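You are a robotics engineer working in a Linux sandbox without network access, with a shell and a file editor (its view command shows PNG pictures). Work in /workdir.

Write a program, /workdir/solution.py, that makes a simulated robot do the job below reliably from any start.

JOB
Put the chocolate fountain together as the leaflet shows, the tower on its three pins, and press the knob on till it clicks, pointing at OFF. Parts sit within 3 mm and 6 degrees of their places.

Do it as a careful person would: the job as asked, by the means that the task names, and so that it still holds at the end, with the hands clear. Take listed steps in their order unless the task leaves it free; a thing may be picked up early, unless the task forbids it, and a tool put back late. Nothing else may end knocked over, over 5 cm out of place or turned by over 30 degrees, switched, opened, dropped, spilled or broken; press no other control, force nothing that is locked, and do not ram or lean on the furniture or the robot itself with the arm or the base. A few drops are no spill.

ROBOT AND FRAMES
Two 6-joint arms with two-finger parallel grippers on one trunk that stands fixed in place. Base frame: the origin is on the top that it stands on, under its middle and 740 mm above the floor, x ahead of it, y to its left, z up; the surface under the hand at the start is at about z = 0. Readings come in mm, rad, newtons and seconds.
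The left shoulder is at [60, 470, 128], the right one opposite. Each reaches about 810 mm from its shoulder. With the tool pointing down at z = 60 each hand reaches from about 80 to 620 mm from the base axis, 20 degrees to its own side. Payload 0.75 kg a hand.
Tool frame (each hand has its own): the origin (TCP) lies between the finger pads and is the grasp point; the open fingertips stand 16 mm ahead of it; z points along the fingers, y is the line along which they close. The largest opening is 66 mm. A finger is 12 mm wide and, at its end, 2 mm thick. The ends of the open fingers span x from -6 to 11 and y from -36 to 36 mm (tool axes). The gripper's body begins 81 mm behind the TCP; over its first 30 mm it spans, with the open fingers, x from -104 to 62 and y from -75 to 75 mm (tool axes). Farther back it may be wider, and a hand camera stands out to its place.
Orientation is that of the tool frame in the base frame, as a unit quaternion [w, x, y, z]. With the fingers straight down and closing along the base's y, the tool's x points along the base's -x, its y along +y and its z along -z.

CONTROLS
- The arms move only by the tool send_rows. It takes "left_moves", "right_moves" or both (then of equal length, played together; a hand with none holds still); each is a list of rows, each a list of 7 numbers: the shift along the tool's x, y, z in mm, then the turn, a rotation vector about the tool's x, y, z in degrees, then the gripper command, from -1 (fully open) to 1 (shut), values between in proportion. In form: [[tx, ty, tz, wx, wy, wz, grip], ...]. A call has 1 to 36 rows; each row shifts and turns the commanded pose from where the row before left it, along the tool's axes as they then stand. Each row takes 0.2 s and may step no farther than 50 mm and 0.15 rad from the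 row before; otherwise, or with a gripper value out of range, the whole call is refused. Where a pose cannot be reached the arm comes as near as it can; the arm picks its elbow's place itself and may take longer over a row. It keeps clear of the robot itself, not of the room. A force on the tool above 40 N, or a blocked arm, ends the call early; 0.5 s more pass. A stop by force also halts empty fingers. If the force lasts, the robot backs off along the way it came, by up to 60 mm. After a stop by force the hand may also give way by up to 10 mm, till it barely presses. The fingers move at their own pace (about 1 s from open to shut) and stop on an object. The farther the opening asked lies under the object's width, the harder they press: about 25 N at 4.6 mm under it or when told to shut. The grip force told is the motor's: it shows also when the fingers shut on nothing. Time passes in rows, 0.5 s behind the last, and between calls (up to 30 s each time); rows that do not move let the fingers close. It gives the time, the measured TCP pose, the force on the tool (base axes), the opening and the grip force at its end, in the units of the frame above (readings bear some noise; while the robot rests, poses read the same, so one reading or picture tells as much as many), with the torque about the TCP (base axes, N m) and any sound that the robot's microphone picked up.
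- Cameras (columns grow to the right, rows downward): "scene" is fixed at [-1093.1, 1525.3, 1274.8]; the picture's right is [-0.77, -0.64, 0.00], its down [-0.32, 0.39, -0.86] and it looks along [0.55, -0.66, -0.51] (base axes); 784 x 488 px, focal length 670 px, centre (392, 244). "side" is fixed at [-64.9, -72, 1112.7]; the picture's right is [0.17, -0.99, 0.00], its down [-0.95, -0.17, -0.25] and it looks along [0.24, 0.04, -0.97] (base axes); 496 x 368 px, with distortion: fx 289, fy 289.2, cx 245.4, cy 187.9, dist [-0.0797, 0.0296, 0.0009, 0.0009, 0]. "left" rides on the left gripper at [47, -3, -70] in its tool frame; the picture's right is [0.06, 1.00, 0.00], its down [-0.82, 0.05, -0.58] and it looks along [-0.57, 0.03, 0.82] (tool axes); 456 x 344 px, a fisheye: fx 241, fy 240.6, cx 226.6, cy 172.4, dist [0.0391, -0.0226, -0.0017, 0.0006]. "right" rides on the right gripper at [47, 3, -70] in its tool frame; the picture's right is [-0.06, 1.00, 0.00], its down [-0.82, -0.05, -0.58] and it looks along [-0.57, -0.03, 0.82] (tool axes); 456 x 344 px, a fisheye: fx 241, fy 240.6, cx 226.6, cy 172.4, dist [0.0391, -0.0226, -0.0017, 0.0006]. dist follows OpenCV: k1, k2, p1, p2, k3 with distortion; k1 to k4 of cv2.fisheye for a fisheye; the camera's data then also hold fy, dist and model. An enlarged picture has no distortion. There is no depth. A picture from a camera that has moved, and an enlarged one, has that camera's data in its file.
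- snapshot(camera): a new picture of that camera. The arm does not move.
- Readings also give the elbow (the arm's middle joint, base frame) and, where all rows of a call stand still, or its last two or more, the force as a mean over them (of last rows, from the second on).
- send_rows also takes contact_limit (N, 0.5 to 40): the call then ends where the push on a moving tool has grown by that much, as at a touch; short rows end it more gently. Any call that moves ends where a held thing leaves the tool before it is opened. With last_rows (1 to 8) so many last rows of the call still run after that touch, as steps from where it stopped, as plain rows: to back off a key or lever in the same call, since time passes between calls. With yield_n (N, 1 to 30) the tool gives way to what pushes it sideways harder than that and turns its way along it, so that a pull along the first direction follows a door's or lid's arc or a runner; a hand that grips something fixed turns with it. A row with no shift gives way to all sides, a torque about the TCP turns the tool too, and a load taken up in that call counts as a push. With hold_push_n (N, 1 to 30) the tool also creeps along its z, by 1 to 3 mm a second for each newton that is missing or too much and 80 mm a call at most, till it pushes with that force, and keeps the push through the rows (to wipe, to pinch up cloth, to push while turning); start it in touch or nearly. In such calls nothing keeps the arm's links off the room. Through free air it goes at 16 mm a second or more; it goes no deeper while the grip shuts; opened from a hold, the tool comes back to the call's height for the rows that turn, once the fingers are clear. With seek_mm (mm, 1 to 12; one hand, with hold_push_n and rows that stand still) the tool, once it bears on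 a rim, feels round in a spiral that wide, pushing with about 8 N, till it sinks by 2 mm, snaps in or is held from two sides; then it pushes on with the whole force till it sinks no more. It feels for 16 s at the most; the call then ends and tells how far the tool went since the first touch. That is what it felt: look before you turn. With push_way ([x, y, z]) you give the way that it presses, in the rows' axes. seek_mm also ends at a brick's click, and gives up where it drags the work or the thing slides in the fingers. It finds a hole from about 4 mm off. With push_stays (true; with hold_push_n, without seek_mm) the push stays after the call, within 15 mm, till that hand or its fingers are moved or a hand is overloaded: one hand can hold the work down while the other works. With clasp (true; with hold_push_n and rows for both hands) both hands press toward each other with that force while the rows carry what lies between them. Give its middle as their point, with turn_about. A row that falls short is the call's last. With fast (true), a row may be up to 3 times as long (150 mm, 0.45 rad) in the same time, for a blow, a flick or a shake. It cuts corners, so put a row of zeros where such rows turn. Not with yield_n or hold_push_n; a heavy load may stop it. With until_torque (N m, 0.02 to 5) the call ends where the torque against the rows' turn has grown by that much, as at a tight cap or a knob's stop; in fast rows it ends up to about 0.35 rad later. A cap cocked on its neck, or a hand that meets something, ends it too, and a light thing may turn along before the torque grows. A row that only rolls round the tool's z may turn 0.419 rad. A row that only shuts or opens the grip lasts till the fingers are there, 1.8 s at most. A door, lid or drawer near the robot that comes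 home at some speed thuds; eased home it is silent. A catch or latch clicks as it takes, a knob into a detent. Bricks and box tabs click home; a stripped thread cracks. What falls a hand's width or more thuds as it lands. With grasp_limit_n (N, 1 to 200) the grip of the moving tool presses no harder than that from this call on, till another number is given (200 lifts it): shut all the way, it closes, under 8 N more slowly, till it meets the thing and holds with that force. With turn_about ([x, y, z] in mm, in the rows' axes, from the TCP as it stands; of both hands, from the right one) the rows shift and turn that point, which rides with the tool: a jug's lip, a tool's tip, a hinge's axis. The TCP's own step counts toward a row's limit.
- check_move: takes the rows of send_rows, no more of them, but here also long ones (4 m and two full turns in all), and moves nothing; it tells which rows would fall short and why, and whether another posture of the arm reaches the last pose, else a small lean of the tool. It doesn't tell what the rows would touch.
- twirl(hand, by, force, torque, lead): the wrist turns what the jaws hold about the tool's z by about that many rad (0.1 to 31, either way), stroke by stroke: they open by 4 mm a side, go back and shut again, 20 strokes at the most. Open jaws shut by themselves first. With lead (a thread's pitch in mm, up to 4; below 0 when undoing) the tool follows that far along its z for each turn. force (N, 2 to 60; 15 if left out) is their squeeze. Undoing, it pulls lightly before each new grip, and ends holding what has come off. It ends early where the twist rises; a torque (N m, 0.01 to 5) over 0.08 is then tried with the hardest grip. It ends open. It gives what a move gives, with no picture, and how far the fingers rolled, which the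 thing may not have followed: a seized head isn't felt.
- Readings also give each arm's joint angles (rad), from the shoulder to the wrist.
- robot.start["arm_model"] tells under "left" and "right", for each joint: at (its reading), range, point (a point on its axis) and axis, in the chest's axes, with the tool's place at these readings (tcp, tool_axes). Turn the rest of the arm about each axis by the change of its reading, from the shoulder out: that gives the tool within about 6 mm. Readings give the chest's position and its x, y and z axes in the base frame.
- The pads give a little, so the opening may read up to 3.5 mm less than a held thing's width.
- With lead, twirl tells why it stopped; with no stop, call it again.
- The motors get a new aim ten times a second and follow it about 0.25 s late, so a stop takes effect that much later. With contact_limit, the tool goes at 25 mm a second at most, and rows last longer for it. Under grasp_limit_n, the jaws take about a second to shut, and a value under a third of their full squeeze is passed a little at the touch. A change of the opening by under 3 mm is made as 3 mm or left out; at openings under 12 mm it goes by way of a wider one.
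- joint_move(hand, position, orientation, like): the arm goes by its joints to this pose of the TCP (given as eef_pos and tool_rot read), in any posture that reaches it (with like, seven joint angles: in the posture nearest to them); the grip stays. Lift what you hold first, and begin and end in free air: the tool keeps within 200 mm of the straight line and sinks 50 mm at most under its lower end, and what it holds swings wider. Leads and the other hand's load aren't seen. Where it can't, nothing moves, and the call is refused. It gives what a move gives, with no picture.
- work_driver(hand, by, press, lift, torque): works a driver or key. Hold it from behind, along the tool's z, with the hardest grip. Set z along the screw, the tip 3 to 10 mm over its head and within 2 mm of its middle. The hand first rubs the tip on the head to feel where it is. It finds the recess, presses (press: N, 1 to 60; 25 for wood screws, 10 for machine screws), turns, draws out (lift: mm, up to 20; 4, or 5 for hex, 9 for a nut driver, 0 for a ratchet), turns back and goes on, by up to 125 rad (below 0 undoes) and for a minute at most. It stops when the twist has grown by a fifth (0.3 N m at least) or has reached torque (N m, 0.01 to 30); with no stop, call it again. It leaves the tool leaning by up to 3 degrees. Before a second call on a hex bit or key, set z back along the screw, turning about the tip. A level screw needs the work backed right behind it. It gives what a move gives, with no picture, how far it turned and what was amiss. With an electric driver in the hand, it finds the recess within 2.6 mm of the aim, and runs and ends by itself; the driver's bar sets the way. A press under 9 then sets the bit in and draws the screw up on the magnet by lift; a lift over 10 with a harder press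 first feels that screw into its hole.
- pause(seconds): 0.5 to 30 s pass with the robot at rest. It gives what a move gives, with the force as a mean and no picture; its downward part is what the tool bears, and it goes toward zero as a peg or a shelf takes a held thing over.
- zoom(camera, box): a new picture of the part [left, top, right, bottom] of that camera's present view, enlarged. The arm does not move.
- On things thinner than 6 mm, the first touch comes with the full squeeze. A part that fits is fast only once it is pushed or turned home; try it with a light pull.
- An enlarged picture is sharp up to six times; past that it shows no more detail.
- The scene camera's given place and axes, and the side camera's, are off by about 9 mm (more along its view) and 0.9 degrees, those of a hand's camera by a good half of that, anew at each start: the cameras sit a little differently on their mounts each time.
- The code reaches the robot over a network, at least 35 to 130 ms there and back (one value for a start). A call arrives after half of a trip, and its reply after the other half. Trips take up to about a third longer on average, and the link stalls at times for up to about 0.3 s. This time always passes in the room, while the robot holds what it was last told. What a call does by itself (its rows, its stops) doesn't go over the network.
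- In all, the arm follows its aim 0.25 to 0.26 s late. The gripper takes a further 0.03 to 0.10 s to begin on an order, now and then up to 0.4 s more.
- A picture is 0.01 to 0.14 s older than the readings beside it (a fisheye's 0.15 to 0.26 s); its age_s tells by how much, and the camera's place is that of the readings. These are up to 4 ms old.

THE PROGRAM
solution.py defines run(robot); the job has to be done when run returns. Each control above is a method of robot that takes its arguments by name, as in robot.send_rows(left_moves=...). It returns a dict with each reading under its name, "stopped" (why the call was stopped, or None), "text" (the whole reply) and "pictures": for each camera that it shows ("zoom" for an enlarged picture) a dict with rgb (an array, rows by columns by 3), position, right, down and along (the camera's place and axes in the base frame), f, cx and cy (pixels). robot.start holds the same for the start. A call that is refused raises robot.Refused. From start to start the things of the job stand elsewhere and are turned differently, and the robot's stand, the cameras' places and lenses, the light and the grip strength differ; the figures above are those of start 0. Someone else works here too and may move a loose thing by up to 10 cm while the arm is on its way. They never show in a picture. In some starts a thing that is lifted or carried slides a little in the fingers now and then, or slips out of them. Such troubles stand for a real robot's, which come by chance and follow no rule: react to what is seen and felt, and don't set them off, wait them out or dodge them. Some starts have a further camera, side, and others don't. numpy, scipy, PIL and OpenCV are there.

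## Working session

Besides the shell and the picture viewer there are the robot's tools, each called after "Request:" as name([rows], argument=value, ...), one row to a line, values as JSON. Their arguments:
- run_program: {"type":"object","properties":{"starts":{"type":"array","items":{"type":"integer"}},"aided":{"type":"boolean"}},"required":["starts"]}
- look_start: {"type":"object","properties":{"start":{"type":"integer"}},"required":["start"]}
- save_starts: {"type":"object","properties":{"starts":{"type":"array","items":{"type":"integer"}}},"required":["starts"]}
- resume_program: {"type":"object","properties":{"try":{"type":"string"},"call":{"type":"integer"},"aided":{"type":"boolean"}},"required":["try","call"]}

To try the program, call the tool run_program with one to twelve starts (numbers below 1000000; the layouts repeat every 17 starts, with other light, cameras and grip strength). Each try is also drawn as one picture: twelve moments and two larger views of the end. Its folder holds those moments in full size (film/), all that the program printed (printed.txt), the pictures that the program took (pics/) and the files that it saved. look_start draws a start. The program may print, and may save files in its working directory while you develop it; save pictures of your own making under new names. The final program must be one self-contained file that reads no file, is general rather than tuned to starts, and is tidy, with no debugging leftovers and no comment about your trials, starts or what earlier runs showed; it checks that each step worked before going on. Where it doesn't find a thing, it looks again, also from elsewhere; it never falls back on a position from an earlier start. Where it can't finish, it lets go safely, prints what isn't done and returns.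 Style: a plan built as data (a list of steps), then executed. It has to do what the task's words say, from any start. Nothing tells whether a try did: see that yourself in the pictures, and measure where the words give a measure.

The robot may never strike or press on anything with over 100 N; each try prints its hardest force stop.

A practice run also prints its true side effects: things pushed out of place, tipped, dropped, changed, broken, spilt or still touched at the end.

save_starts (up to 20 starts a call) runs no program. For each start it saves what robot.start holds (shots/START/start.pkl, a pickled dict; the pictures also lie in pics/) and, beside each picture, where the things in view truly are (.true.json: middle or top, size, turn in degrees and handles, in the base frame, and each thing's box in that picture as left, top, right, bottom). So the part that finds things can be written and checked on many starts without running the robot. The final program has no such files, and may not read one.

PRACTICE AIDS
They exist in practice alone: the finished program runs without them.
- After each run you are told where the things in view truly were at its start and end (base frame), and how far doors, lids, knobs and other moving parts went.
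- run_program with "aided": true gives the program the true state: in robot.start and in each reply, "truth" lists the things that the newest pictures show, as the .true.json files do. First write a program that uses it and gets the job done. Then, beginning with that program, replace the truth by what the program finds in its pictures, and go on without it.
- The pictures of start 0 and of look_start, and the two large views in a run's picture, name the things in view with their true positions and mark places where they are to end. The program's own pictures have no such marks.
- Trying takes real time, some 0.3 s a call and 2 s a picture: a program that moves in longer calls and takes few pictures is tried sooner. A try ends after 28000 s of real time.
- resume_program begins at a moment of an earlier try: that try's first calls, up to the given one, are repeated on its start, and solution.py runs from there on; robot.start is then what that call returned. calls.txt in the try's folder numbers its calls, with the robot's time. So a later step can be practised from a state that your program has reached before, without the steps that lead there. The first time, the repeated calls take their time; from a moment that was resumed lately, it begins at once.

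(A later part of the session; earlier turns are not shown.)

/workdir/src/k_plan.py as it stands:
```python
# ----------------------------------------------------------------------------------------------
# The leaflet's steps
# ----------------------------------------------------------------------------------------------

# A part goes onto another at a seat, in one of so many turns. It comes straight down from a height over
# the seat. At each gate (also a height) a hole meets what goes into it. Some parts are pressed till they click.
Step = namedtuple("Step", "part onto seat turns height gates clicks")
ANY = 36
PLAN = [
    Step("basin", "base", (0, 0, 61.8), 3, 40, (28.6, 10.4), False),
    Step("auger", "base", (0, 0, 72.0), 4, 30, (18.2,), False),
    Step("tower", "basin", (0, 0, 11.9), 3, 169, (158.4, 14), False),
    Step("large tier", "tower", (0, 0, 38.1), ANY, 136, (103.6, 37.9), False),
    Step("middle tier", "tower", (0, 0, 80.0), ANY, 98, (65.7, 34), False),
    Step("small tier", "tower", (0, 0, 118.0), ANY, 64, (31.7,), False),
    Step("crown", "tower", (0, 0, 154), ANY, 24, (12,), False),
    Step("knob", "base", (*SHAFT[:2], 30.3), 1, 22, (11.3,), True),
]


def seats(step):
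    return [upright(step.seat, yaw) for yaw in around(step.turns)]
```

```bash
cd /workdir; cat src/g_motion.py src/h_planning.py src/k_plan.py src/m_grasps.py src/f_world.py
```

```text
# ----------------------------------------------------------------------------------------------
# Moving the arms. Their joints are soft and stick, so each is led by what it would lag.
# ----------------------------------------------------------------------------------------------

OPEN, SHUT = -1.0, 1.0
ROWS_PER_CALL = 36
LANDING_NOISE = rad(0.35)
STIFFNESS = 1000 * np.array([100, 245, 400, 60, 130, 25])     # of the joints, in N mm a radian
ROW_UNITS = np.repeat([1, 180 / np.pi], 3)


class Trouble(Exception):
    """Something did not go as planned."""


def read_pose(reply, side):
    w, x, y, z = reply[side + "_tool_rot"]
    return frame(reply[side + "_eef_pos"], Rotation.from_quat([x, y, z, w]).as_matrix())


def expected_lag(joints):
    """How far the joints sag from their command, and how wide their friction's dead band is."""
    load = np.hypot(*links(joints)[1][3, :2]) / 500
    return rad([0, 0.9 * load - 0.1, 0.25, 0, 0.05, 0]), rad([0.1, 0.5 + 0.5 * load, 0.35, 0.1, 0.2, 0.15])


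class Arms:
    """Sends joint paths as rows and keeps the world's joint readings up to date."""

    def __init__(self, robot, world):
        self.robot, self.world, self.reply = robot, world, robot.start
        self.aim, self.shoulder = {}, {}
        self.grip = dict.fromkeys(SIDES, OPEN)
        self.extra_lead = {side: np.zeros((2, 6)) for side in SIDES}
        self.aim_unsure = set(SIDES)
        self.clicked = False        # whether the knob was last heard to snap on, not to pop off
        for side in SIDES:
            picture, tool = robot.start["pictures"][side], read_pose(robot.start, side)
            shoulder = np.add(robot.start["chest position"], robot.start["arm_model"][side]["point"][1])
            axes = Rotation.from_matrix(np.column_stack([picture[k] for k in ("right", "down", "along")])).as_matrix()
            self.aim[side], self.shoulder[side] = tool, frame(shoulder)
            world.add_arm(side, shoulder, self.read_joints(side), inv(tool) @ frame(picture["position"], axes))

    def read_joints(self, side):
        return solve_joints(inv(self.shoulder[side]) @ read_pose(self.reply, side))

    def gap(self, side):
        return self.reply[side + "_finger_gap"]

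    def take(self, reply):
        sounds = str(reply.get("heard"))
        if "snap" in sounds or "pop" in sounds:
            self.clicked = sounds.rfind("snap") > sounds.rfind("pop")
        if "left_eef_pos" in reply:
            self.reply = reply
            for side in SIDES:
                self.world.move_arm(side, self.read_joints(side))
        return reply

    def command(self, side, joints, ways):
        """The pose to command so that joints moving in these ways (-1, 0, 1) come to these readings."""
        sag, band = expected_lag(joints)
        down, up = self.extra_lead[side]
        lead = (up + down) / 2 - sag + ways * np.maximum(band + (up - down) / 2, 0)
        return self.shoulder[side] @ links(joints + lead)[2]

    def send(self, side, poses, **options):
        rows = []
        for pose in poses:
            step = six_of(inv(self.aim[side]) @ pose)
            parts = int(max(norm(step[:3]) / 48, norm(step[3:]) / 0.145)) + 1
            for k in range(parts):
                row = np.round(six_of(inv(self.aim[side]) @ pose) / (parts - k) * ROW_UNITS, 1)
                self.aim[side] = self.aim[side] @ nudge(row / ROW_UNITS)
                rows.append([*row.tolist(), self.grip[side]])
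        for first in range(0, len(rows), ROWS_PER_CALL):
            reply = self.take(self.robot.send_rows(**{side + "_moves": rows[first:first + ROWS_PER_CALL]}, **options))
            cut_short = reply["stopped"] or next((key for key in reply if "out of reach" in key), None)
            if cut_short:
                self.aim[side] = read_pose(reply, side)
                self.aim_unsure.add(side)
                raise Trouble(f"the {side} arm stopped short: {cut_short}")

    def follow(self, side, path, learning):
        """Goes through joint readings, one to a row, and then eases the lead off."""
        path = np.vstack([self.world.joints[side], path])
        needed = np.abs(path - path[0]).max(0) * JOINT_LEVERS > 0.3
        ways = np.sign(np.diff(path, axis=0)) * needed
        rows = [(path[0], ways[0]), *zip(path[1:], ways), (path[-1], ways[-1]), (path[-1], np.zeros(6))]
        self.send(side, [self.command(side, *row) for row in rows])
        log("follow", side, data=dict(side=side, path=path, ways=ways[-1], read=self.world.joints[side], aim=solve_joints(inv(self.shoulder[side]) @ self.aim[side]), lead=self.extra_lead[side].copy(), held=[n for n, p in self.world.parent.items() if p == side and n in BULKS]))
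        missed = np.clip(path[-1] - self.world.joints[side], -0.02, 0.02)
        missed = learning * (missed - np.clip(missed, -LANDING_NOISE, LANDING_NOISE) * [0.7, 0.4, 0.5, 0.8, 0.7, 0.8])
        self.extra_lead[side] += missed * np.array([ways[-1] < 0, ways[-1] > 0])

    def swing(self, side, stops, pace):
        """Goes by straight lines of the joints through some stops, at up to so many mm a row."""
        stops = np.vstack([self.world.joints[side], stops])
        run = np.concatenate([[0], np.cumsum(norm(np.diff(stops, axis=0) * [450, 450, 400, 280, 280, 280], axis=1) + 1e-6)])
        count = int(1.4 * run[-1] / pace) + 3
        speed = np.minimum(1, np.sin((np.arange(count) + 0.5) / count * np.pi) * 1.5)
        reached = np.cumsum(speed) / speed.sum() * run[-1]
        self.extra_lead[side] *= 0.8
        self.follow(side, np.column_stack([np.interp(reached, run, column) for column in stops.T]), 0.7)

    def glide(self, side, goal, pace=6.0, learning=0.9):
        """Takes the tool along a straight line to a true pose, at so many mm a row."""
        start = self.world.pose(side)
        step = six_of(inv(start) @ goal)
        count = int(max(norm(step[:3]), 200 * norm(step[3:])) / pace) + 1
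        shares = np.concatenate([np.arange(1, count), [count - 0.25] * (count > 1), [count]]) / count
        path = np.array([self.world.joints_for(side, start @ nudge(share * step)) for share in shares])
        if min(leeway(joints).min() for joints in path) < -0.04 or (path[:, 4] * self.world.joints[side][4] < 0).any():
            raise Trouble(f"the {side} arm cannot reach along its line")
        self.follow(side, path, learning)

    def miss(self, side, goal, point):
        """How far a point that rides with the tool is from where the goal would put it."""
        return apply(goal, point) - apply(self.world.pose(side), point)

    def trim(self, side, goal, point=TIP, within=0.4, tries=6):
        """Glides to a pose again and again till a point of the tool is there."""
        for _ in range(tries):
            if norm(self.miss(side, goal, point) * [1, 1, 0.4]) < within and norm(rotvec(inv(goal) @ self.world.pose(side))) < 0.015:
                return
            self.glide(side, goal)

    def push(self, side, force):
        """Presses straight down for a moment: each joint is led as far as its share of the force bends it."""
        joints = self.world.joints[side]
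        axes, points, tool = links(joints)
        bend = np.cross(axes, apply(tool, TIP) - points) @ (-force * UP) / STIFFNESS
        ways = np.sign(bend) * (np.abs(bend) > 0.002)
        shares = (0.25, 0.5, 0.75, 1, 1, 1, 1, 0.6, 0.2, 0)
        self.send(side, [self.command(side, joints + share * bend, ways * (share > 0)) for share in shares])

    def seek(self, side, force, width):
        """Presses down, feeling round for a hole, till the tool sinks no more."""
        rows = [[0, 0, 0, 0, 0, 0, self.grip[side]]] * 8
        way = self.world.pose(side)[:3, :3].T @ -UP
        self.take(self.robot.send_rows(**{side + "_moves": rows}, hold_push_n=force, push_way=way.tolist(), seek_mm=width))
        self.aim[side] = read_pose(self.reply, side)
        self.aim_unsure.add(side)

    def set_grip(self, side, grip):
        self.grip[side] = grip
        self.send(side, [self.aim[side]] * 3)

    def open_to(self, side, gap):
        self.set_grip(side, float(1 - 2 * gap / FULLY_OPEN))

    def regain_aim(self, side):
        """After a stop the commanded pose is not known exactly; a move by the joints sets it anew."""
        if side in self.aim_unsure:
            pose = self.command(side, self.world.joints[side], np.zeros(6))
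            x, y, z, w = Rotation.from_matrix(pose[:3, :3]).as_quat().tolist()
            self.take(self.robot.joint_move(hand=side, position=pose[:3, 3].tolist(), orientation=[w, x, y, z],
                                            like=self.reply[side + "_joint angles"]))
            self.aim[side] = pose
            self.aim_unsure.remove(side)
# ----------------------------------------------------------------------------------------------
# Keeping clear: postures, paths and places to look from
# ----------------------------------------------------------------------------------------------

HOME = np.array([0, -0.55, 1.55, 0, 1.6, 0])
TRAVEL_ROOM = 18.0
UNSEEN = [Block(box((-400, 900), (-900, 900), (-10, 175)), drawn=False),    # what may stand where nothing is known yet
          Block([(x, y, z) for x, z in ((390, 0), (520, 275), (900, 275), (900, 0)) for y in (-900, 900)], drawn=False)]


class Room:
    """What is in the way of one arm as the world stands now; the other arm may be given in several postures."""

    def __init__(self, world, side, gap=FULLY_OPEN, without=(), other_postures=None):
        self.world, self.side = world, side
        standing = [name for name in BULKS if name in world.slot and name not in without and world.parent[name] not in SIDES]
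        self.obstacles = [(inv(world.pose(name)), block) for name in standing for block in BULKS[name]]
        self.obstacles += [(inv(pose), block) for pose, block in ROBOT_BULKS]
        self.obstacles += [(np.eye(4), block) for block in UNSEEN if not world.surveyed]
        self.feet = [(inv(world.pose(each + " shoulder")), block) for each in SIDES for block in ARM_FOOT]
        self.wall = apply(world.pose("leaflet"), (193, 0, 0))[0] if "leaflet" in world.slot else 700.0
        self.tool_balls = np.vstack([HAND_BALLS, finger_balls(gap), self.load(side)])
        other = OTHER[side]
        other_balls = np.vstack([HAND_BALLS, [(0, y, z, r) for y in (-35, 35) for z, r in ((0, 22), (-50, 35))], self.load(other)[::3]])
        self.other = np.vstack([world.balls(other, joints, other_balls) for joints in other_postures or [world.joints[other]]])

    def load(self, side):
        held = [name for name in BULKS if self.world.parent.get(name) == side]
        return np.vstack([np.zeros((0, 4)), *(part_balls(name, self.world.local[name]) for name in held)])

    def free(self, points, obstacles=None):
        """How far points are from everything that stands."""
        return np.min([block.distance(apply(back, points)) for back, block in obstacles or self.obstacles], axis=0)

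    def from_other_arm(self, points):
        return (cdist(points, self.other[:, :3]) - self.other[:, 3]).min(1)

    def room(self, postures):
        """The least distance between the arm and anything else, for each posture."""
        balls = np.array([self.world.balls(self.side, joints, self.tool_balls) for joints in postures])
        points, radii = balls[:, 4:, :3].reshape(-1, 3), balls[:, 4:, 3].ravel()
        free = np.min([self.free(points, self.obstacles + self.feet), points[:, 2], self.wall - points[:, 0],
                       self.from_other_arm(points) - 15], axis=0)
        return (free - radii).reshape(len(balls), -1).min(1)

    def passable(self, start, goal, distance):
        """Whether a straight line of the joints keeps a distance; near the ends it may be less."""
        path = np.linspace(start, goal, int(np.abs((goal - start) * JOINT_LEVERS).sum() / 20) + 2)
        run = np.linspace(0, norm((goal - start) * JOINT_LEVERS), len(path))
        first, last = self.room(path[[0, -1]])
        wanted = np.minimum(distance, np.minimum(first - 1 + 0.1 * run, last - 1 + 0.1 * run[::-1]))
        return all((self.room(path[k::4]) >= wanted[k::4]).all() for k in range(min(4, len(path))))

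    def exits(self, joints):
        """Postures above, behind and around one, to go by."""
        tool = links(joints)[2]
        back = -unit(tool[:3, 3] * [1, 1, 0])
        shifts = [up * UP + way * back for up, way in ((50, 0), (110, 0), (110, 60), (190, 20), (190, 120), (280, 100))]
        shifts += [polar(reach, a, up) for reach, up in ((45, 10), (90, 70)) for a in around(8)] + [-70 * tool[:3, 2]]
        return [solve_joints(shifted(tool, shift)) for shift in shifts]

    def route(self, goal):
        """The stops of a clear way from the present joints to a goal, as wide a one as there is."""
        start = self.world.joints[self.side]
        if self.passable(start, goal, TRAVEL_ROOM):
            return [goal]
        detours = np.random.default_rng(0).normal([0, -0.45, 0, 0, 0, 0], [0.35, 0.25, 0.3, 0.3, 0.3, 0.3], (30, 6)) + (start + goal) / 2
        stops = np.array([np.clip(stop, *limits(stop)) for stop in (*self.exits(start), *self.exits(goal), *detours, HOME)])
        for distance in (TRAVEL_ROOM, 11, 5):
            way = self.shortest_way(np.vstack([start, goal, stops[self.room(stops) > distance]]), distance)
            if way is not None:
                return way
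        raise Trouble(f"no clear way for the {self.side} arm")

    def shortest_way(self, stops, distance):
        """From the first stop to the second; legs are checked as the shortest way needs them."""
        lengths, clear = cdist(stops * JOINT_LEVERS, stops * JOINT_LEVERS) + 100, set()
        while True:
            distances, onward = dijkstra(lengths, indices=1, return_predecessors=True)
            if distances[0] == np.inf:
                return None
            way = [0]
            while way[-1] != 1:
                leg = way[-1], onward[way[-1]]
                if leg not in clear and not self.passable(*stops[list(leg)], distance):
                    lengths[leg] = lengths[leg[::-1]] = np.inf
                    break
                clear.add(leg)
                way.append(leg[1])
            else:
                return stops[way[1:]]

    def viewpoints(self, target, slants, distances, size=40.0, bearing=None):
        """Postures, best first, whose camera has a point in clear sight in the free part of its picture.

        Slants are the wished angles of the line of sight from straight down, the first liked best.
        """
        mount = self.world.local[self.side + " camera"]
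        sight = mount[:3, :3] @ rot_x(rad(14)) @ UP
        offset = np.arctan2(-sight[0], sight[2])
        options = []
        for (i, slant), (k, distance), azimuth in product(enumerate(slants), enumerate(distances), around(24)):
            axes = pointing(azimuth, rad(slant) - offset)
            eye = target - distance * axes @ sight
            joints = self.world.joints_for(self.side, frame(eye - axes @ mount[:3, 3], axes))
< truncated lines 266-282 >
...--------------------------------

# A part goes onto another at a seat, in one of so many turns. It comes straight down from a height over
# the seat. At each gate (also a height) a hole meets what goes into it. Some parts are pressed till they click.
Step = namedtuple("Step", "part onto seat turns height gates clicks")
ANY = 36
PLAN = [
    Step("basin", "base", (0, 0, 61.8), 3, 40, (28.6, 10.4), False),
    Step("auger", "base", (0, 0, 72.0), 4, 30, (18.2,), False),
    Step("tower", "basin", (0, 0, 11.9), 3, 169, (158.4, 14), False),
    Step("large tier", "tower", (0, 0, 38.1), ANY, 136, (103.6, 37.9), False),
    Step("middle tier", "tower", (0, 0, 80.0), ANY, 98, (65.7, 34), False),
    Step("small tier", "tower", (0, 0, 118.0), ANY, 64, (31.7,), False),
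    Step("crown", "tower", (0, 0, 154), ANY, 24, (12,), False),
    Step("knob", "base", (*SHAFT[:2], 30.3), 1, 22, (11.3,), True),
]


def seats(step):
    return [upright(step.seat, yaw) for yaw in around(step.turns)]
# ----------------------------------------------------------------------------------------------
# Choosing a hand and a grasp with which a part can be taken and also set down
# ----------------------------------------------------------------------------------------------

PAD = TIP - 4 * UP                  # the point of the tool that comes to a part's axis
LIFT = 45.0
FINGER_ALLOWANCE = 8.5              # fingers may come so much nearer to things than the rest of the arm
RELAY_COST = 5.0

# A hold: the height and width at which the pads close, how much wider they open, and the tilts of the hand
# in degrees, the best liked first. It is tried from so many sides and needs so much room.
Hold = namedtuple("Hold", "height width margin tilts sides room", defaults=(ANY, 9.0))
HOLDS = {
    "basin": [Hold(18.5, 59.1, 7, (10, 0, 20, -10, -20))],
    "auger": [Hold(130.0, 21.0, 22, (20, 30, 10, 40, 50))],
    "tower": [Hold(152.0, 30.7, 22, (30, 40, 20, 50, 60)), Hold(119.0, 36.9, 22, (40, 50, 60))],
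    "large tier": [Hold(34.5, 51.0, 15, (40, 35, 45, 50, -40, -50))],
    "middle tier": [Hold(30.5, 45.0, 20, (35, 30, 40, 45, 50, -40, -50))],
    "small tier": [Hold(26.5, 39.0, 22, (25, 15, 35, 45, 50, -30, -45))],
    "crown": [Hold(25.0, 58.0, 8, (20, 10, 30, 40, 50, -30))],
    "knob": [Hold(11.5, 28.6, 12, (25, 35, -15, 20, -25, -10, 45, -5))],
}
CRAMPED_HOLDS = {"knob": [Hold(11.5, 28.6, 5, (57, 55), 180, 4.0)]}     # from the side, under the basin's rim

Grasp = namedtuple("Grasp", "side pose width opening room dislike")     # the pose is the tool's, in the part's frame
Move = namedtuple("Move", "cost grasp onto seat")                       # onto None is the table


def grasps(name, holds):
    """The basin is held across two of its pins, every other part across its axis."""
    for k, hold in enumerate(holds):
        if name == "basin":
            lines = [(polar(-PIN_CIRCLE / 2, pin), pin + flip) for pin in THIRDS for flip in (0, np.pi)]
        else:
            lines = [(0 * UP, azimuth) for azimuth in around(hold.sides)]
        for (i, tilt), (middle, azimuth) in product(enumerate(hold.tilts), lines):
            axes = pointing(azimuth, rad(tilt))
            pose = frame(middle + hold.height * UP - axes @ PAD, axes)
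            if min((block.distance(apply(pose, HAND_BALLS[:, :3])) - HAND_BALLS[:, 3]).min() for block in BULKS[name]) > 4:
                opening = min(FULLY_OPEN, hold.width + hold.margin)
                yield from (Grasp(side, pose, hold.width, opening, hold.room, 0.25 * i + 0.5 * k) for side in SIDES)


def behind(tool, distance=55.0):
    return shifted(tool, -distance * tool[:3, 2])


def hover(tool):
    """The pose from which the open hand comes to a part on the table."""
    return shifted(behind(tool), 25 * UP)


class Chooser:
    """Plans a part's next move: to its seat if one grasp will do, else to a spot on the table where it is taken anew."""

    def __init__(self, world, step, held):
        self.world, self.step, self.known = world, step, {}
        self.rooms = {side: Room(world, side, without=[step.part], other_postures=[HOME]) for side in SIDES}
        self.grasps = list(grasps(step.part, HOLDS[step.part]))
        self.seats = seats(step) + [upright(step.seat, rad(yaw)) for yaw in (-1.5, 1.5, -3, 3) if held and step.clicks]
        self.goals = [world.pose(step.onto) @ seat for seat in self.seats]
        if step.part in CRAMPED_HOLDS and np.isinf(self.rates(self.goals[:1], step.height, behind)).all():
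            self.grasps += [grasp for grasp in grasps(step.part, CRAMPED_HOLDS[step.part])
                            if self.rate(grasp, self.goals[0] @ grasp.pose, step.height, behind) < np.inf]
        if held:
            self.grasps.append(held._replace(pose=inv(world.local[step.part])))
            self.taking = np.append(np.full(len(self.grasps) - 1, np.inf), 0)
        else:
            self.taking = self.rates([world.pose(step.part)], *((step.height, behind) if world.parent[step.part] else (LIFT, hover)))[0]

    def rate(self, grasp, tool, rise, away):
        """The awkwardness of the postures at a grasp, away from it and up by a rise; infinite if they don't work."""
        key = (grasp.side, grasp.room, rise, *tool[:3].round(2).ravel().tolist())
            postures, cost = [], 0.0
            for each in (tool, away(tool), shifted(tool, rise / 2 * UP), shifted(tool, rise * UP)):
                if cost < np.inf:
                    postures.append(self.world.joints_for(grasp.side, each))
                    cost = max(cost, strain(postures[-1]))
            if cost < np.inf:
                room = self.rooms[grasp.side]
                room.tool_balls = np.vstack([HAND_BALLS, finger_balls(grasp.opening) - [0, 0, 0, FINGER_ALLOWANCE]])
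                spare = room.room(postures).min() - grasp.room
                cost += 3 * np.exp(-spare / 6) if spare > 0 else np.inf
            self.known[key] = cost + grasp.dislike / 2

    def rates(self, poses, rise, away, among=None):
        """A table of ratings, by the part's pose and the grasp."""
        return np.array([[self.rate(grasp, pose @ grasp.pose, rise, away) if among is None or among[k] else np.inf
                          for k, grasp in enumerate(self.grasps)] for pose in poses])

    def best(self, costs, onto, places):
        place, grasp = np.unravel_index(costs.argmin(), costs.shape)
        return Move(costs.min(), self.grasps[grasp], onto, places[place])

    def spots(self, sides):
        """Free spots on the table, first those that these hands reach with ease."""
        points = np.mgrid[120:560:35, -330:500:35, 0:1].reshape(3, -1).T.astype(float)
        room = self.rooms["left"]
        free = np.min([room.free(points + height * UP, room.obstacles + room.feet) for height in (10, 40, 80, 130)], axis=0)
        free -= footprint(self.step.part)
        start = self.world.pose(self.step.part)[:3, 3]

        def effort(side, point):
            outward = heading(point - self.world.local[side + " shoulder"][:3, 3])
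            return min(strain(self.world.joints_for(side, frame(point + 30 * UP, pointing(outward, rad(tilt))))) + tilt / 40
                       for tilt in (0, 20, 40))

        costs = [sum(min((effort(side, point) for side in group), default=0) for group in sides) + 4 * np.exp(-each / 50)
                 + 0.003 * norm(point - start) if each > 30 else np.inf for point, each in zip(points, free)]
        chosen = []
        for k in np.argsort(costs):
            if costs[k] < np.inf and all(norm(points[k] - other) > 60 for other in chosen):
                chosen.append(points[k])
                yield points[k]

    def set_aside(self):
        """The move that stands the part on the table."""
        for spot in islice(self.spots([{self.grasps[-1].side}]), 10):
            stands = [upright(spot, yaw) for yaw in around(ANY)]
            move = self.best(self.rates(stands, LIFT, hover, np.isfinite(self.taking)), None, stands)
            if move.cost < np.inf:
                return move
        raise Trouble(f"there is no room for the {self.step.part}")

    def choose(self, by_table=False):
        step, start = self.step, self.world.pose(self.step.part)
        askew = np.array([[40 * abs(wrap(yaw_of(seat), 2 * np.pi / step.turns))] for seat in self.seats])
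        turning = np.array([[0.05 * abs(wrap(yaw_of(inv(start) @ goal)))] for goal in self.goals])
        setting = self.rates(self.goals, step.height, behind) + askew
        best = self.best(self.taking + setting + turning + (np.inf if by_table else 0), step.onto, self.seats)
        setting = setting.min(0)
        ends = [np.isfinite(self.taking), np.isfinite(setting)]
        floor = self.taking.min() + setting.min() + RELAY_COST * (4 if step.part == "auger" else 1)
        for spot in islice(self.spots([{self.grasps[k].side for k in np.flatnonzero(end)} for end in ends]), 6):
            if best.cost < floor + 3 or floor == np.inf:
                break
            stands = [upright(spot, yaw) for yaw in around(ANY)]
            standing = self.rates(stands, LIFT, hover, ends[0] | ends[1])
            onward = (standing + setting).min(1, keepdims=True) + floor - self.taking.min() - setting.min()
            best = min(best, self.best(self.taking + standing + onward, None, stands), key=lambda move: move.cost)
        if best.cost == np.inf:
            raise Trouble(f"no hand can bring the {step.part} to its place")
        return best
# ----------------------------------------------------------------------------------------------
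# What is known of the world: a tree of poses with one Kalman filter over all their errors
# ----------------------------------------------------------------------------------------------

JOINT_ERRORS = np.diag(rad([0.8, 0.6, 0.7, 2.0, 1.2, 2.2]) ** 2)
FOOT_ERROR = spread_of(2.5, 0.25)
MOUNT_ERROR = spread_of(4.5, 0.5)
WOBBLE = spread_of(0.6, 0.15)       # what no calibration explains; it changes as the joints move
WOBBLE_RANGE = 0.6
FIT_ERROR = spread_of(0.1, 0.1)
DEPTH_ERROR = 0.004                 # of the distance: sizes are known no better


class World:
    """Each name has a pose in its parent's frame (None is the base frame) and six errors in its own."""

    def __init__(self):
        self.parent, self.local, self.slot = {}, {}, {}
        self.spread = np.zeros((0, 0))
        self.joints, self.joint_errors = {}, {}
        self.surveyed = False

    def add_arm(self, side, shoulder, joints, mount):
        self.joints[side], self.joint_errors[side] = joints, np.zeros(6)
        self.put(side + " shoulder", None, frame(shoulder), FOOT_ERROR)
        self.put(side + " joints", side + " shoulder", np.eye(4), JOINT_ERRORS)
        self.put(side, side + " joints", np.eye(4), WOBBLE)
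        self.put(side + " camera", side, mount, MOUNT_ERROR)

    def put(self, name, parent, local, spread):
        """Sets a pose anew, forgetting all that was known of it."""
        if name not in self.slot:
            self.slot[name] = slice(len(self.spread), len(self.spread) + 6)
            self.spread = block_diag(self.spread, spread)
        slot = self.slot[name]
        self.spread[slot], self.spread[:, slot] = 0, 0
        self.spread[slot, slot] = spread
        self.parent[name], self.local[name] = parent, local

    def loosen(self, name, spread):
        self.spread[self.slot[name], self.slot[name]] += spread

    def turn(self, name, yaw):
        """Turns a thing's frame about its own axis; what is known of that axis stays."""
        change = np.eye(len(self.spread))
        change[self.slot[name], self.slot[name]] = adjoint(upright(0 * UP, -yaw))
        self.spread = change @ self.spread @ change.T
        self.local[name] = self.local[name] @ upright(0 * UP, yaw)

    def trace(self, name):
        """A pose in the base frame, and how it moves with each of the errors."""
        if name is None:
            return np.eye(4), np.zeros((6, len(self.spread)))
        pose, rates = self.trace(self.parent[name])
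        if name.endswith(" joints"):
            side = name.split()[0]
            axes, points, tool = links(self.joints[side] + self.joint_errors[side])
            rates[:, self.slot[name]] = adjoint(pose) @ np.hstack([np.cross(points, axes), axes]).T
            return pose @ tool, rates
        pose = pose @ self.local[name]
        rates[:, self.slot[name]] = adjoint(pose)
        return pose, rates

    def relate(self, name, seen_from):
        (pose, rates), (origin, origin_rates) = self.trace(name), self.trace(seen_from)
        return inv(origin) @ pose, adjoint(inv(pose)) @ (rates - origin_rates)

    def pose(self, name, seen_from=None):
        return self.relate(name, seen_from)[0]

    def doubt(self, name, seen_from=None):
        rates = self.relate(name, seen_from)[1]
        return rates @ self.spread @ rates.T

    def hang(self, name, parent):
        """From now on the thing moves with another parent."""
        local, rates = self.relate(name, parent)
        change = np.eye(len(self.spread))
        change[self.slot[name]] = rates
        self.spread = change @ self.spread @ change.T
        self.parent[name], self.local[name] = parent, local

    def move_arm(self, side, joints):
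        kept = np.exp(-norm(joints - self.joints[side]) / WOBBLE_RANGE)
        slot = self.slot[side]
        self.spread[slot] *= kept
        self.spread[:, slot] *= kept
        self.loosen(side, (1 - kept ** 2) * WOBBLE)
        self.local[side] = nudge(kept * six_of(self.local[side]))
        self.joints[side] = joints

    def learn(self, name, seen_from, pose, information, pull=np.zeros(6)):
        """Takes in a measured pose with its information matrix and the pull that was left on it."""
        expected, rates = self.relate(name, seen_from)
        shared = self.spread @ rates.T
        depth = np.pad(DEPTH_ERROR * inv(pose)[:3, 3], (0, 3))
        gain = shared @ inv(information @ (rates @ shared + FIT_ERROR + np.outer(depth, depth)) + np.eye(6))
        change = gain @ (information @ six_of(inv(expected) @ pose) + pull)
        self.spread -= gain @ information @ shared.T
        self.spread = (self.spread + self.spread.T) / 2
        for each, slot in self.slot.items():
            if each.endswith(" joints"):
                self.joint_errors[each.split()[0]] += change[slot]
            else:
                self.local[each] = self.local[each] @ nudge(change[slot])

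    def joints_for(self, side, tool):
        """The joint readings at which the tool truly has this pose."""
        return solve_joints(inv(self.local[side + " shoulder"]) @ tool @ inv(self.local[side])) - self.joint_errors[side]

    def balls(self, side, joints, tool_balls):
        return arm_balls(self.local[side + " shoulder"], joints + self.joint_errors[side], tool_balls)
```

```bash
cd /workdir; cat runs/029_start309/log.txt | cut -c1-200 | head -70; echo; cat runs/029_start310/log.txt | cut -c1-200 | head -90; sed -n 95,119p src/h_planning.py
```

```text
11 fingers right 0.90 [-5.84  0.16  1.64  0.15  0.06 -0.23]
21 fingers left 0.86 [ 2.33  5.03 -2.78  0.27 -0.08 -0.34]
22 . measure base left True 0.81 195 0.50 [ 1.27 -0.85 -2.91 -0.42 -0.36 -1.77]
22 . measure base left True 0.76 158 1.40 [-1.98  0.03 -6.34  0.65  0.6  -0.23]
22 . measure base left True 0.77 96 0.60 [ 0.75 -3.03  3.09 -0.82 -0.09 -0.13]
22 . measure base left True 0.75 115 1.40 [-3.57  2.68 -2.85  0.56 -0.1   0.17]
22 . measure base right True 0.76 197 3.20 [ 17.72 -13.62 -23.6   -2.67  -1.42   1.36]
22 . measure base right True 0.76 92 1.60 [-3.54  0.89 -0.86 -0.42  0.19  0.19]
22 . measure base right True 0.77 148 0.60 [ 1.91  0.98 -1.84 -0.12  0.04  0.34]
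22 . measure base right True 0.78 193 0.60 [-2.95 -2.18 -2.84 -0.19 -0.07  0.13]
22 . measure basin left True 0.80 173 4.00 [0.2  0.28 5.45 0.39 0.02 0.04]
22 measure tower left False 0.00 0 0.00 [-0. -0.  0. -0.  0.  0.]
22 . measure basin left True 0.72 156 1.20 [ 0.01 -0.28  2.44  0.03 -0.05  0.  ]
22 . measure tower left True 0.74 100 0.30 [-2.28 -0.47 -1.67 -0.11  0.33  0.03]
22 measure basin left False 0.00 0 0.00 [ 0.  0.  0.  0.  0. -0.]
22 . measure tower left True 0.74 134 0.60 [-1.6  -0.17  0.   -0.03 -0.27 -0.05]
22 . measure basin left True 0.93 32 0.90 [ 1.49 -1.12 -0.2  -0.02 -0.07 -0.08]
22 . measure tower left True 0.79 139 0.40 [ 0.    0.43  0.12 -0.19  0.    0.04]
22 . measure basin right True 0.66 197 2.50 [ 2.24 -2.16  1.57  0.65  0.08 -0.13]
22 . measure tower right True 0.72 138 0.60 [ 1.72 -1.55  0.44 -0.02 -0.08 -0.14]
22 measure basin right False 0.00 0 0.00 [ 0.  0.  0. -0.  0. -0.]
22 . measure tower right True 0.73 136 0.20 [-0.3  -0.43 -1.17 -0.21 -0.1  -0.03]
22 . measure basin right True 0.60 106 1.70 [ 3.71 -1.38 -1.35  0.04 -0.07 -0.29]
22 measure tower right False 0.00 0 0.00 [ 0.  0. -0.  0. -0.  0.]
22 . measure basin right True 0.64 194 1.00 [-0.73 -1.51 -1.01  0.25  0.19  0.1 ]
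22 . measure tower right True 0.67 137 0.10 [-0.37  0.34 -0.1  -0.07 -0.05  0.02]
22 . measure large tier left True 0.79 107 0.00 [-0.32 -1.3  -0.33  0.05 -0.06 -0.  ]
22 measure knob left False 0.00 0 0.00 [-0. -0.  0.  0.  0.  0.]
22 measure middle tier left False 0.00 0 0.00 [ 0. -0. -0.  0.  0.  0.]
22 . measure large tier right True 0.67 105 0.10 [ 0.06  1.09 -0.31 -0.05 -0.12 -0.02]
22 . measure knob right True 0.84 25 0.00 [ 0.51 -1.7  -0.03 -0.   -0.   -0.  ]
22 . measure middle tier right True 0.58 88 0.00 [ 1.09 -0.51 -0.1  -0.02  0.05  0.01]
22 measure large tier left False 0.80 8 0.10 [ 0.83 -0.25 -0.15  0.   -0.04  0.06]
22 measure knob left False 0.00 0 0.00 [ 0.  0.  0.  0.  0. -0.]
22 . measure middle tier left True 0.81 49 0.10 [-0.9  -0.21 -0.07  0.01  0.04 -0.05]
22 . measure large tier right True 0.72 109 0.10 [-0.54  0.02 -0.1  -0.11 -0.02 -0.02]
22 . measure knob right True 0.81 25 0.10 [ 0.   -0.99 -0.08 -0.01 -0.01  0.  ]
22 . measure middle tier right True 0.58 87 0.30 [-0.82  0.19  0.17 -0.09  0.02 -0.03]
22 . measure large tier left True 0.80 105 0.00 [ 0.05  0.34 -0.24 -0.02 -0.03 -0.  ]
22 . measure knob left True 0.86 25 0.30 [-0.24  2.04 -0.12 -0.03 -0.02 -0.03]
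22 . measure middle tier left True 0.66 40 0.70 [ 1.14 -0.15  0.99 -0.08 -0.03  0.06]
22 . measure large tier right True 0.67 106 0.10 [ 0.68  0.3   0.08 -0.02 -0.1  -0.  ]
22 measure knob right False 0.00 0 0.00 [-0. -0.  0. -0.  0.  0.]
22 . measure middle tier right True 0.55 87 0.10 [-0.31 -0.07 -0.34 -0.01  0.07 -0.01]
22 measure large tier left False 0.00 0 0.00 [ 0.  0.  0.  0. -0.  0.]
22 measure knob left False 0.00 0 0.00 [ 0.  0.  0. -0. -0. -0.]
22 measure middle tier left False 0.00 0 0.00 [-0.  0.  0.  0.  0. -0.]
22 . measure large tier right True 0.69 105 0.10 [ 0.79  0.28 -0.01 -0.04  0.03 -0.06]
22 . measure knob right True 0.75 24 0.10 [-0.63 -0.42 -0.2  -0.02 -0.01  0.04]
22 . measure middle tier right True 0.64 84 0.40 [-0.57  0.04 -0.84 -0.09  0.07 -0.03]
22 leaflet 0.97
22 missing ['small tier', 'crown']
26 . measure small tier right True 0.72 31 0.40 [-3.17 -8.11 -0.03 -0.05 -0.01  0.01]
55 Traceback (most recent call last):
  File "solution.py", line 1971, in run
    else: w=Worker(R); w.survey()
                       ~~~~~~~~^^
  File "solution.py", line 1636, in survey
    self.search(name, [])
    ~~~~~~~~~~~^^^^^^^^^^
  File "solution.py", line 1663, in search
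    raise Trouble(f"the {name} is not to be found")
<run_path>.Trouble: the small tier is not to be found


11 fingers right 0.81 [-9.19 -4.26  4.75  0.03  0.03 -0.01]
21 fingers left 0.88 [-3.27 -1.39  3.37  0.31 -0.08 -0.43]
22 . measure base left True 0.78 200 1.90 [-0.    0.16 -1.34  0.14 -1.8   0.66]
22 . measure base left True 0.79 168 1.90 [ 0.77 -0.16 -6.43  1.02 -0.29  0.56]
22 . measure base left True 0.79 204 1.10 [ 3.64  4.51 -2.15  0.85 -0.26  0.14]
22 . measure base left True 0.77 204 0.70 [ 1.9   1.58 -0.84  0.25 -0.15  0.24]
22 . measure base right True 0.73 132 0.90 [  9.73  -1.37 -11.39  -0.98  -0.18   0.48]
22 . measure base right True 0.77 201 1.30 [ 3.09  8.67  0.83  0.16 -0.85  1.54]
22 . measure base right True 0.68 113 1.00 [ 5.26  0.49 -0.07 -0.24 -0.61  0.01]
22 . measure base right True 0.75 201 0.30 [ 1.38  0.89 -0.24  0.18 -0.19  0.13]
22 . measure tower left True 0.86 35 0.10 [-3.17 -0.41 -0.41 -0.05  0.01  0.01]
22 . measure basin left True 0.73 189 4.10 [-3.41 -4.11  5.46  0.79 -0.12 -0.09]
22 . measure tower left True 0.76 94 0.30 [-0.88  1.14  0.17  0.01  0.17 -0.02]
22 . measure basin left True 0.89 75 0.20 [ 0.59 -0.26  0.4   0.08  0.    0.03]
22 measure tower left False 0.00 0 0.00 [-0.  0. -0.  0. -0. -0.]
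22 . measure basin left True 0.64 20 0.00 [-0.11 -0.21 -0.03 -0.01  0.01 -0.01]
22 . measure tower left True 0.79 92 0.10 [ 0.01 -0.34 -0.76 -0.15 -0.06  0.01]
22 . measure basin left True 0.72 40 0.30 [ 0.75 -0.3   0.13  0.03 -0.   -0.04]
22 . measure tower right True 0.69 136 1.60 [ 6.56 -5.23  3.71 -0.09 -0.45 -0.4 ]
22 . measure basin right True 0.70 196 1.50 [-0.17 -1.53  0.4   0.5  -0.05  0.03]
22 . measure tower right True 0.58 141 0.40 [ 1.5  -0.88 -1.17 -0.17 -0.09 -0.07]
22 measure basin right False 0.00 0 0.00 [ 0.  0. -0. -0.  0. -0.]
22 measure tower right False 0.00 0 0.00 [ 0.  0.  0. -0. -0.  0.]
22 . measure basin right True 0.51 54 0.30 [-0.83 -0.42 -1.09  0.12  0.06  0.04]
22 . measure tower right True 0.68 145 0.40 [ 2.21 -1.21  2.14  0.   -0.16 -0.1 ]
22 . measure basin right True 0.66 194 0.50 [ 0.55 -0.29 -1.14  0.19 -0.21  0.02]
22 . measure large tier right True 0.62 101 0.00 [-1.05 -0.1   0.21 -0.04  0.02 -0.  ]
22 . measure crown right True 0.76 62 0.00 [-0.1  -0.02 -0.05  0.04 -0.03  0.  ]
22 measure small tier right False 0.44 73 0.10 [-4.36  0.55 -0.46 -0.02 -0.07 -0.01]
22 . measure knob right True 0.80 24 0.00 [-0.89 -1.89 -0.11 -0.01 -0.   -0.  ]
22 . measure middle tier right True 0.54 89 0.10 [-0.22 -0.14 -0.62 -0.02  0.05  0.01]
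22 . measure large tier right True 0.60 105 0.10 [ 0.66 -0.59 -0.01 -0.08 -0.02 -0.04]
22 . measure crown right True 0.79 70 0.00 [ 0.16  0.29  0.13 -0.01 -0.01  0.02]
22 . measure small tier right True 0.51 72 0.10 [ 1.08 -4.56  0.05 -0.02 -0.04 -0.01]
22 . measure knob right True 0.81 25 0.00 [ 0.5   0.51  0.29  0.02 -0.02 -0.01]
22 . measure middle tier right True 0.53 44 0.50 [ 0.77 -1.07 -0.05 -0.04  0.01 -0.03]
22 . measure large tier right True 0.64 110 0.20 [ 0.91  0.13 -0.46 -0.06 -0.04 -0.01]
22 measure crown right False 0.00 0 0.00 [ 0. -0.  0. -0. -0.  0.]
22 measure small tier right False 0.64 15 0.20 [ 0.28 -0.78  0.06  0.01  0.   -0.01]
22 measure knob right False 0.00 0 0.00 [ 0. -0.  0. -0. -0. -0.]
22 . measure middle tier right True 0.63 66 0.30 [ 0.57  0.63  0.36 -0.01 -0.05  0.02]
22 . measure large tier left True 0.75 104 1.10 [ 2.99  0.27 -2.6   0.3  -0.19  0.21]
22 measure crown left False 0.00 0 0.00 [ 0.  0. -0.  0.  0. -0.]
22 . measure small tier left True 0.79 43 0.50 [-1.63 -0.05 -0.24  0.02  0.01 -0.09]
22 . measure knob left True 0.85 25 0.60 [-3.06 -1.25 -0.45  0.01  0.05  0.07]
22 . measure middle tier left True 0.77 32 0.00 [-0.23 -0.19  0.03  0.    0.01 -0.  ]
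22 . measure large tier right True 0.67 107 0.20 [ 0.05  0.51 -0.36 -0.13  0.02 -0.02]
22 measure crown right False 0.00 0 0.00 [ 0.  0.  0.  0. -0.  0.]
22 . measure small tier right True 0.57 72 0.60 [-0.64  1.49 -0.16 -0.01  0.05 -0.03]
22 . measure knob right True 0.78 24 0.10 [ 0.69 -0.05  0.6   0.04 -0.03 -0.02]
22 . measure middle tier right True 0.61 79 0.20 [-0.14  0.78 -0.15 -0.04  0.04  0.02]
22 . measure large tier left True 0.64 42 0.20 [-0.74 -0.76  0.57 -0.09 -0.02 -0.04]
22 . measure crown left True 0.73 70 0.50 [ 1.12 -0.27  1.32 -0.12 -0.07  0.03]
22 measure small tier left False 0.65 16 0.00 [ 0.2   0.06 -0.13  0.01  0.02  0.01]
22 . measure knob left True 0.88 24 0.20 [-0.22  0.93  0.19  0.01 -0.02  0.04]
22 . measure middle tier left True 0.62 89 0.70 [-0.14  0.61 -0.88  0.1   0.15  0.01]
22 measure large tier left False 0.00 0 0.00 [-0.  0. -0. -0. -0. -0.]
22 measure crown left False 0.00 0 0.00 [-0. -0.  0. -0.  0. -0.]
22 measure small tier left False 0.00 0 0.00 [0. 0. 0. 0. 0. 0.]
22 measure knob left False 0.00 0 0.00 [-0. -0. -0. -0.  0.  0.]
22 . measure middle tier left True 0.75 57 0.10 [ 0.16 -0.62  0.63 -0.06 -0.03 -0.01]
22 measure large tier left False 0.00 0 0.00 [-0.  0.  0.  0.  0.  0.]
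22 measure crown left False 0.00 0 0.00 [-0.  0.  0. -0.  0.  0.]
22 measure small tier left False 0.00 0 0.00 [-0.  0.  0. -0. -0.  0.]
22 measure knob left False 0.00 0 0.00 [ 0.  0.  0. -0.  0.  0.]
22 . measure middle tier left True 0.71 83 0.20 [ 0.33  0.36 -1.03  0.17  0.03  0.02]
22 leaflet 0.93
22 missing ['auger']
56 Traceback (most recent call last):
  File "solution.py", line 1971, in run
    else: w=Worker(R); w.survey()
                       ~~~~~~~~^^
  File "solution.py", line 1636, in survey
    self.search(name, [])
    ~~~~~~~~~~~^^^^^^^^^^
  File "solution.py", line 1663, in search
    raise Trouble(f"the {name} is not to be found")
<run_path>.Trouble: the auger is not to be found


        Slants are the wished angles of the line of sight from straight down, the first liked best.
        """
        mount = self.world.local[self.side + " camera"]
        sight = mount[:3, :3] @ rot_x(rad(14)) @ UP
        offset = np.arctan2(-sight[0], sight[2])
        options = []
        for (i, slant), (k, distance), azimuth in product(enumerate(slants), enumerate(distances), around(24)):
            axes = pointing(azimuth, rad(slant) - offset)
            eye = target - distance * axes @ sight
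            joints = self.world.joints_for(self.side, frame(eye - axes @ mount[:3, 3], axes))
            aside = 0 if bearing is None else 3 * np.cos(azimuth - bearing) ** 2
            travel = 0.15 * norm(joints - self.world.joints[self.side])
            options.append((strain(joints) + 0.4 * i + 0.4 * k + aside + travel, joints, eye))
        for cost, joints, eye in sorted(options, key=lambda option: option[0]):
            if cost == np.inf:
                return
            line = eye + np.outer(np.linspace(0.1, 1 - size / norm(target - eye), 20), target - eye)
            if self.room([joints])[0] > TRAVEL_ROOM + 5 and self.free(line).min() > 0 and self.from_other_arm(line).min() > 0:
                yield joints


def part_balls(name, pose):
    corners = apply(pose, np.vstack([block.corners for block in BULKS[name]]))
    return np.column_stack([corners, np.zeros(len(corners))])
```

```bash
cd /workdir; cat > dev/m.py <<'E'
import sys,glob,cv2,numpy as np
d='/workdir/runs/'+sys.argv[1]+'/pics/'
fs=[f for f in sorted(glob.glob(d+'*.png')) if ('left' in f or 'right' in f)]
a,b=int(sys.argv[2]),int(sys.argv[3]); fs=fs[a:b]
ims=[]
for f in fs:
    im=cv2.resize(cv2.imread(f),(456,344)); cv2.putText(im,f.split('/')[-1][:-4],(3,14),0,0.5,(0,255,255),1,cv2.LINE_AA); ims.append(im)
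while len(ims)%4: ims.append(ims[0]*0)
cv2.imwrite('/workdir/v/'+(sys.argv[4] if len(sys.argv)>4 else 'a')+'.png',np.vstack([np.hstack(ims[i:i+4]) for i in range(0,len(ims),4)]))
E
python dev/m.py 029_start309 2 22 a; python dev/m.py 029_start310 2 22 b
```

```text
(no output)
```

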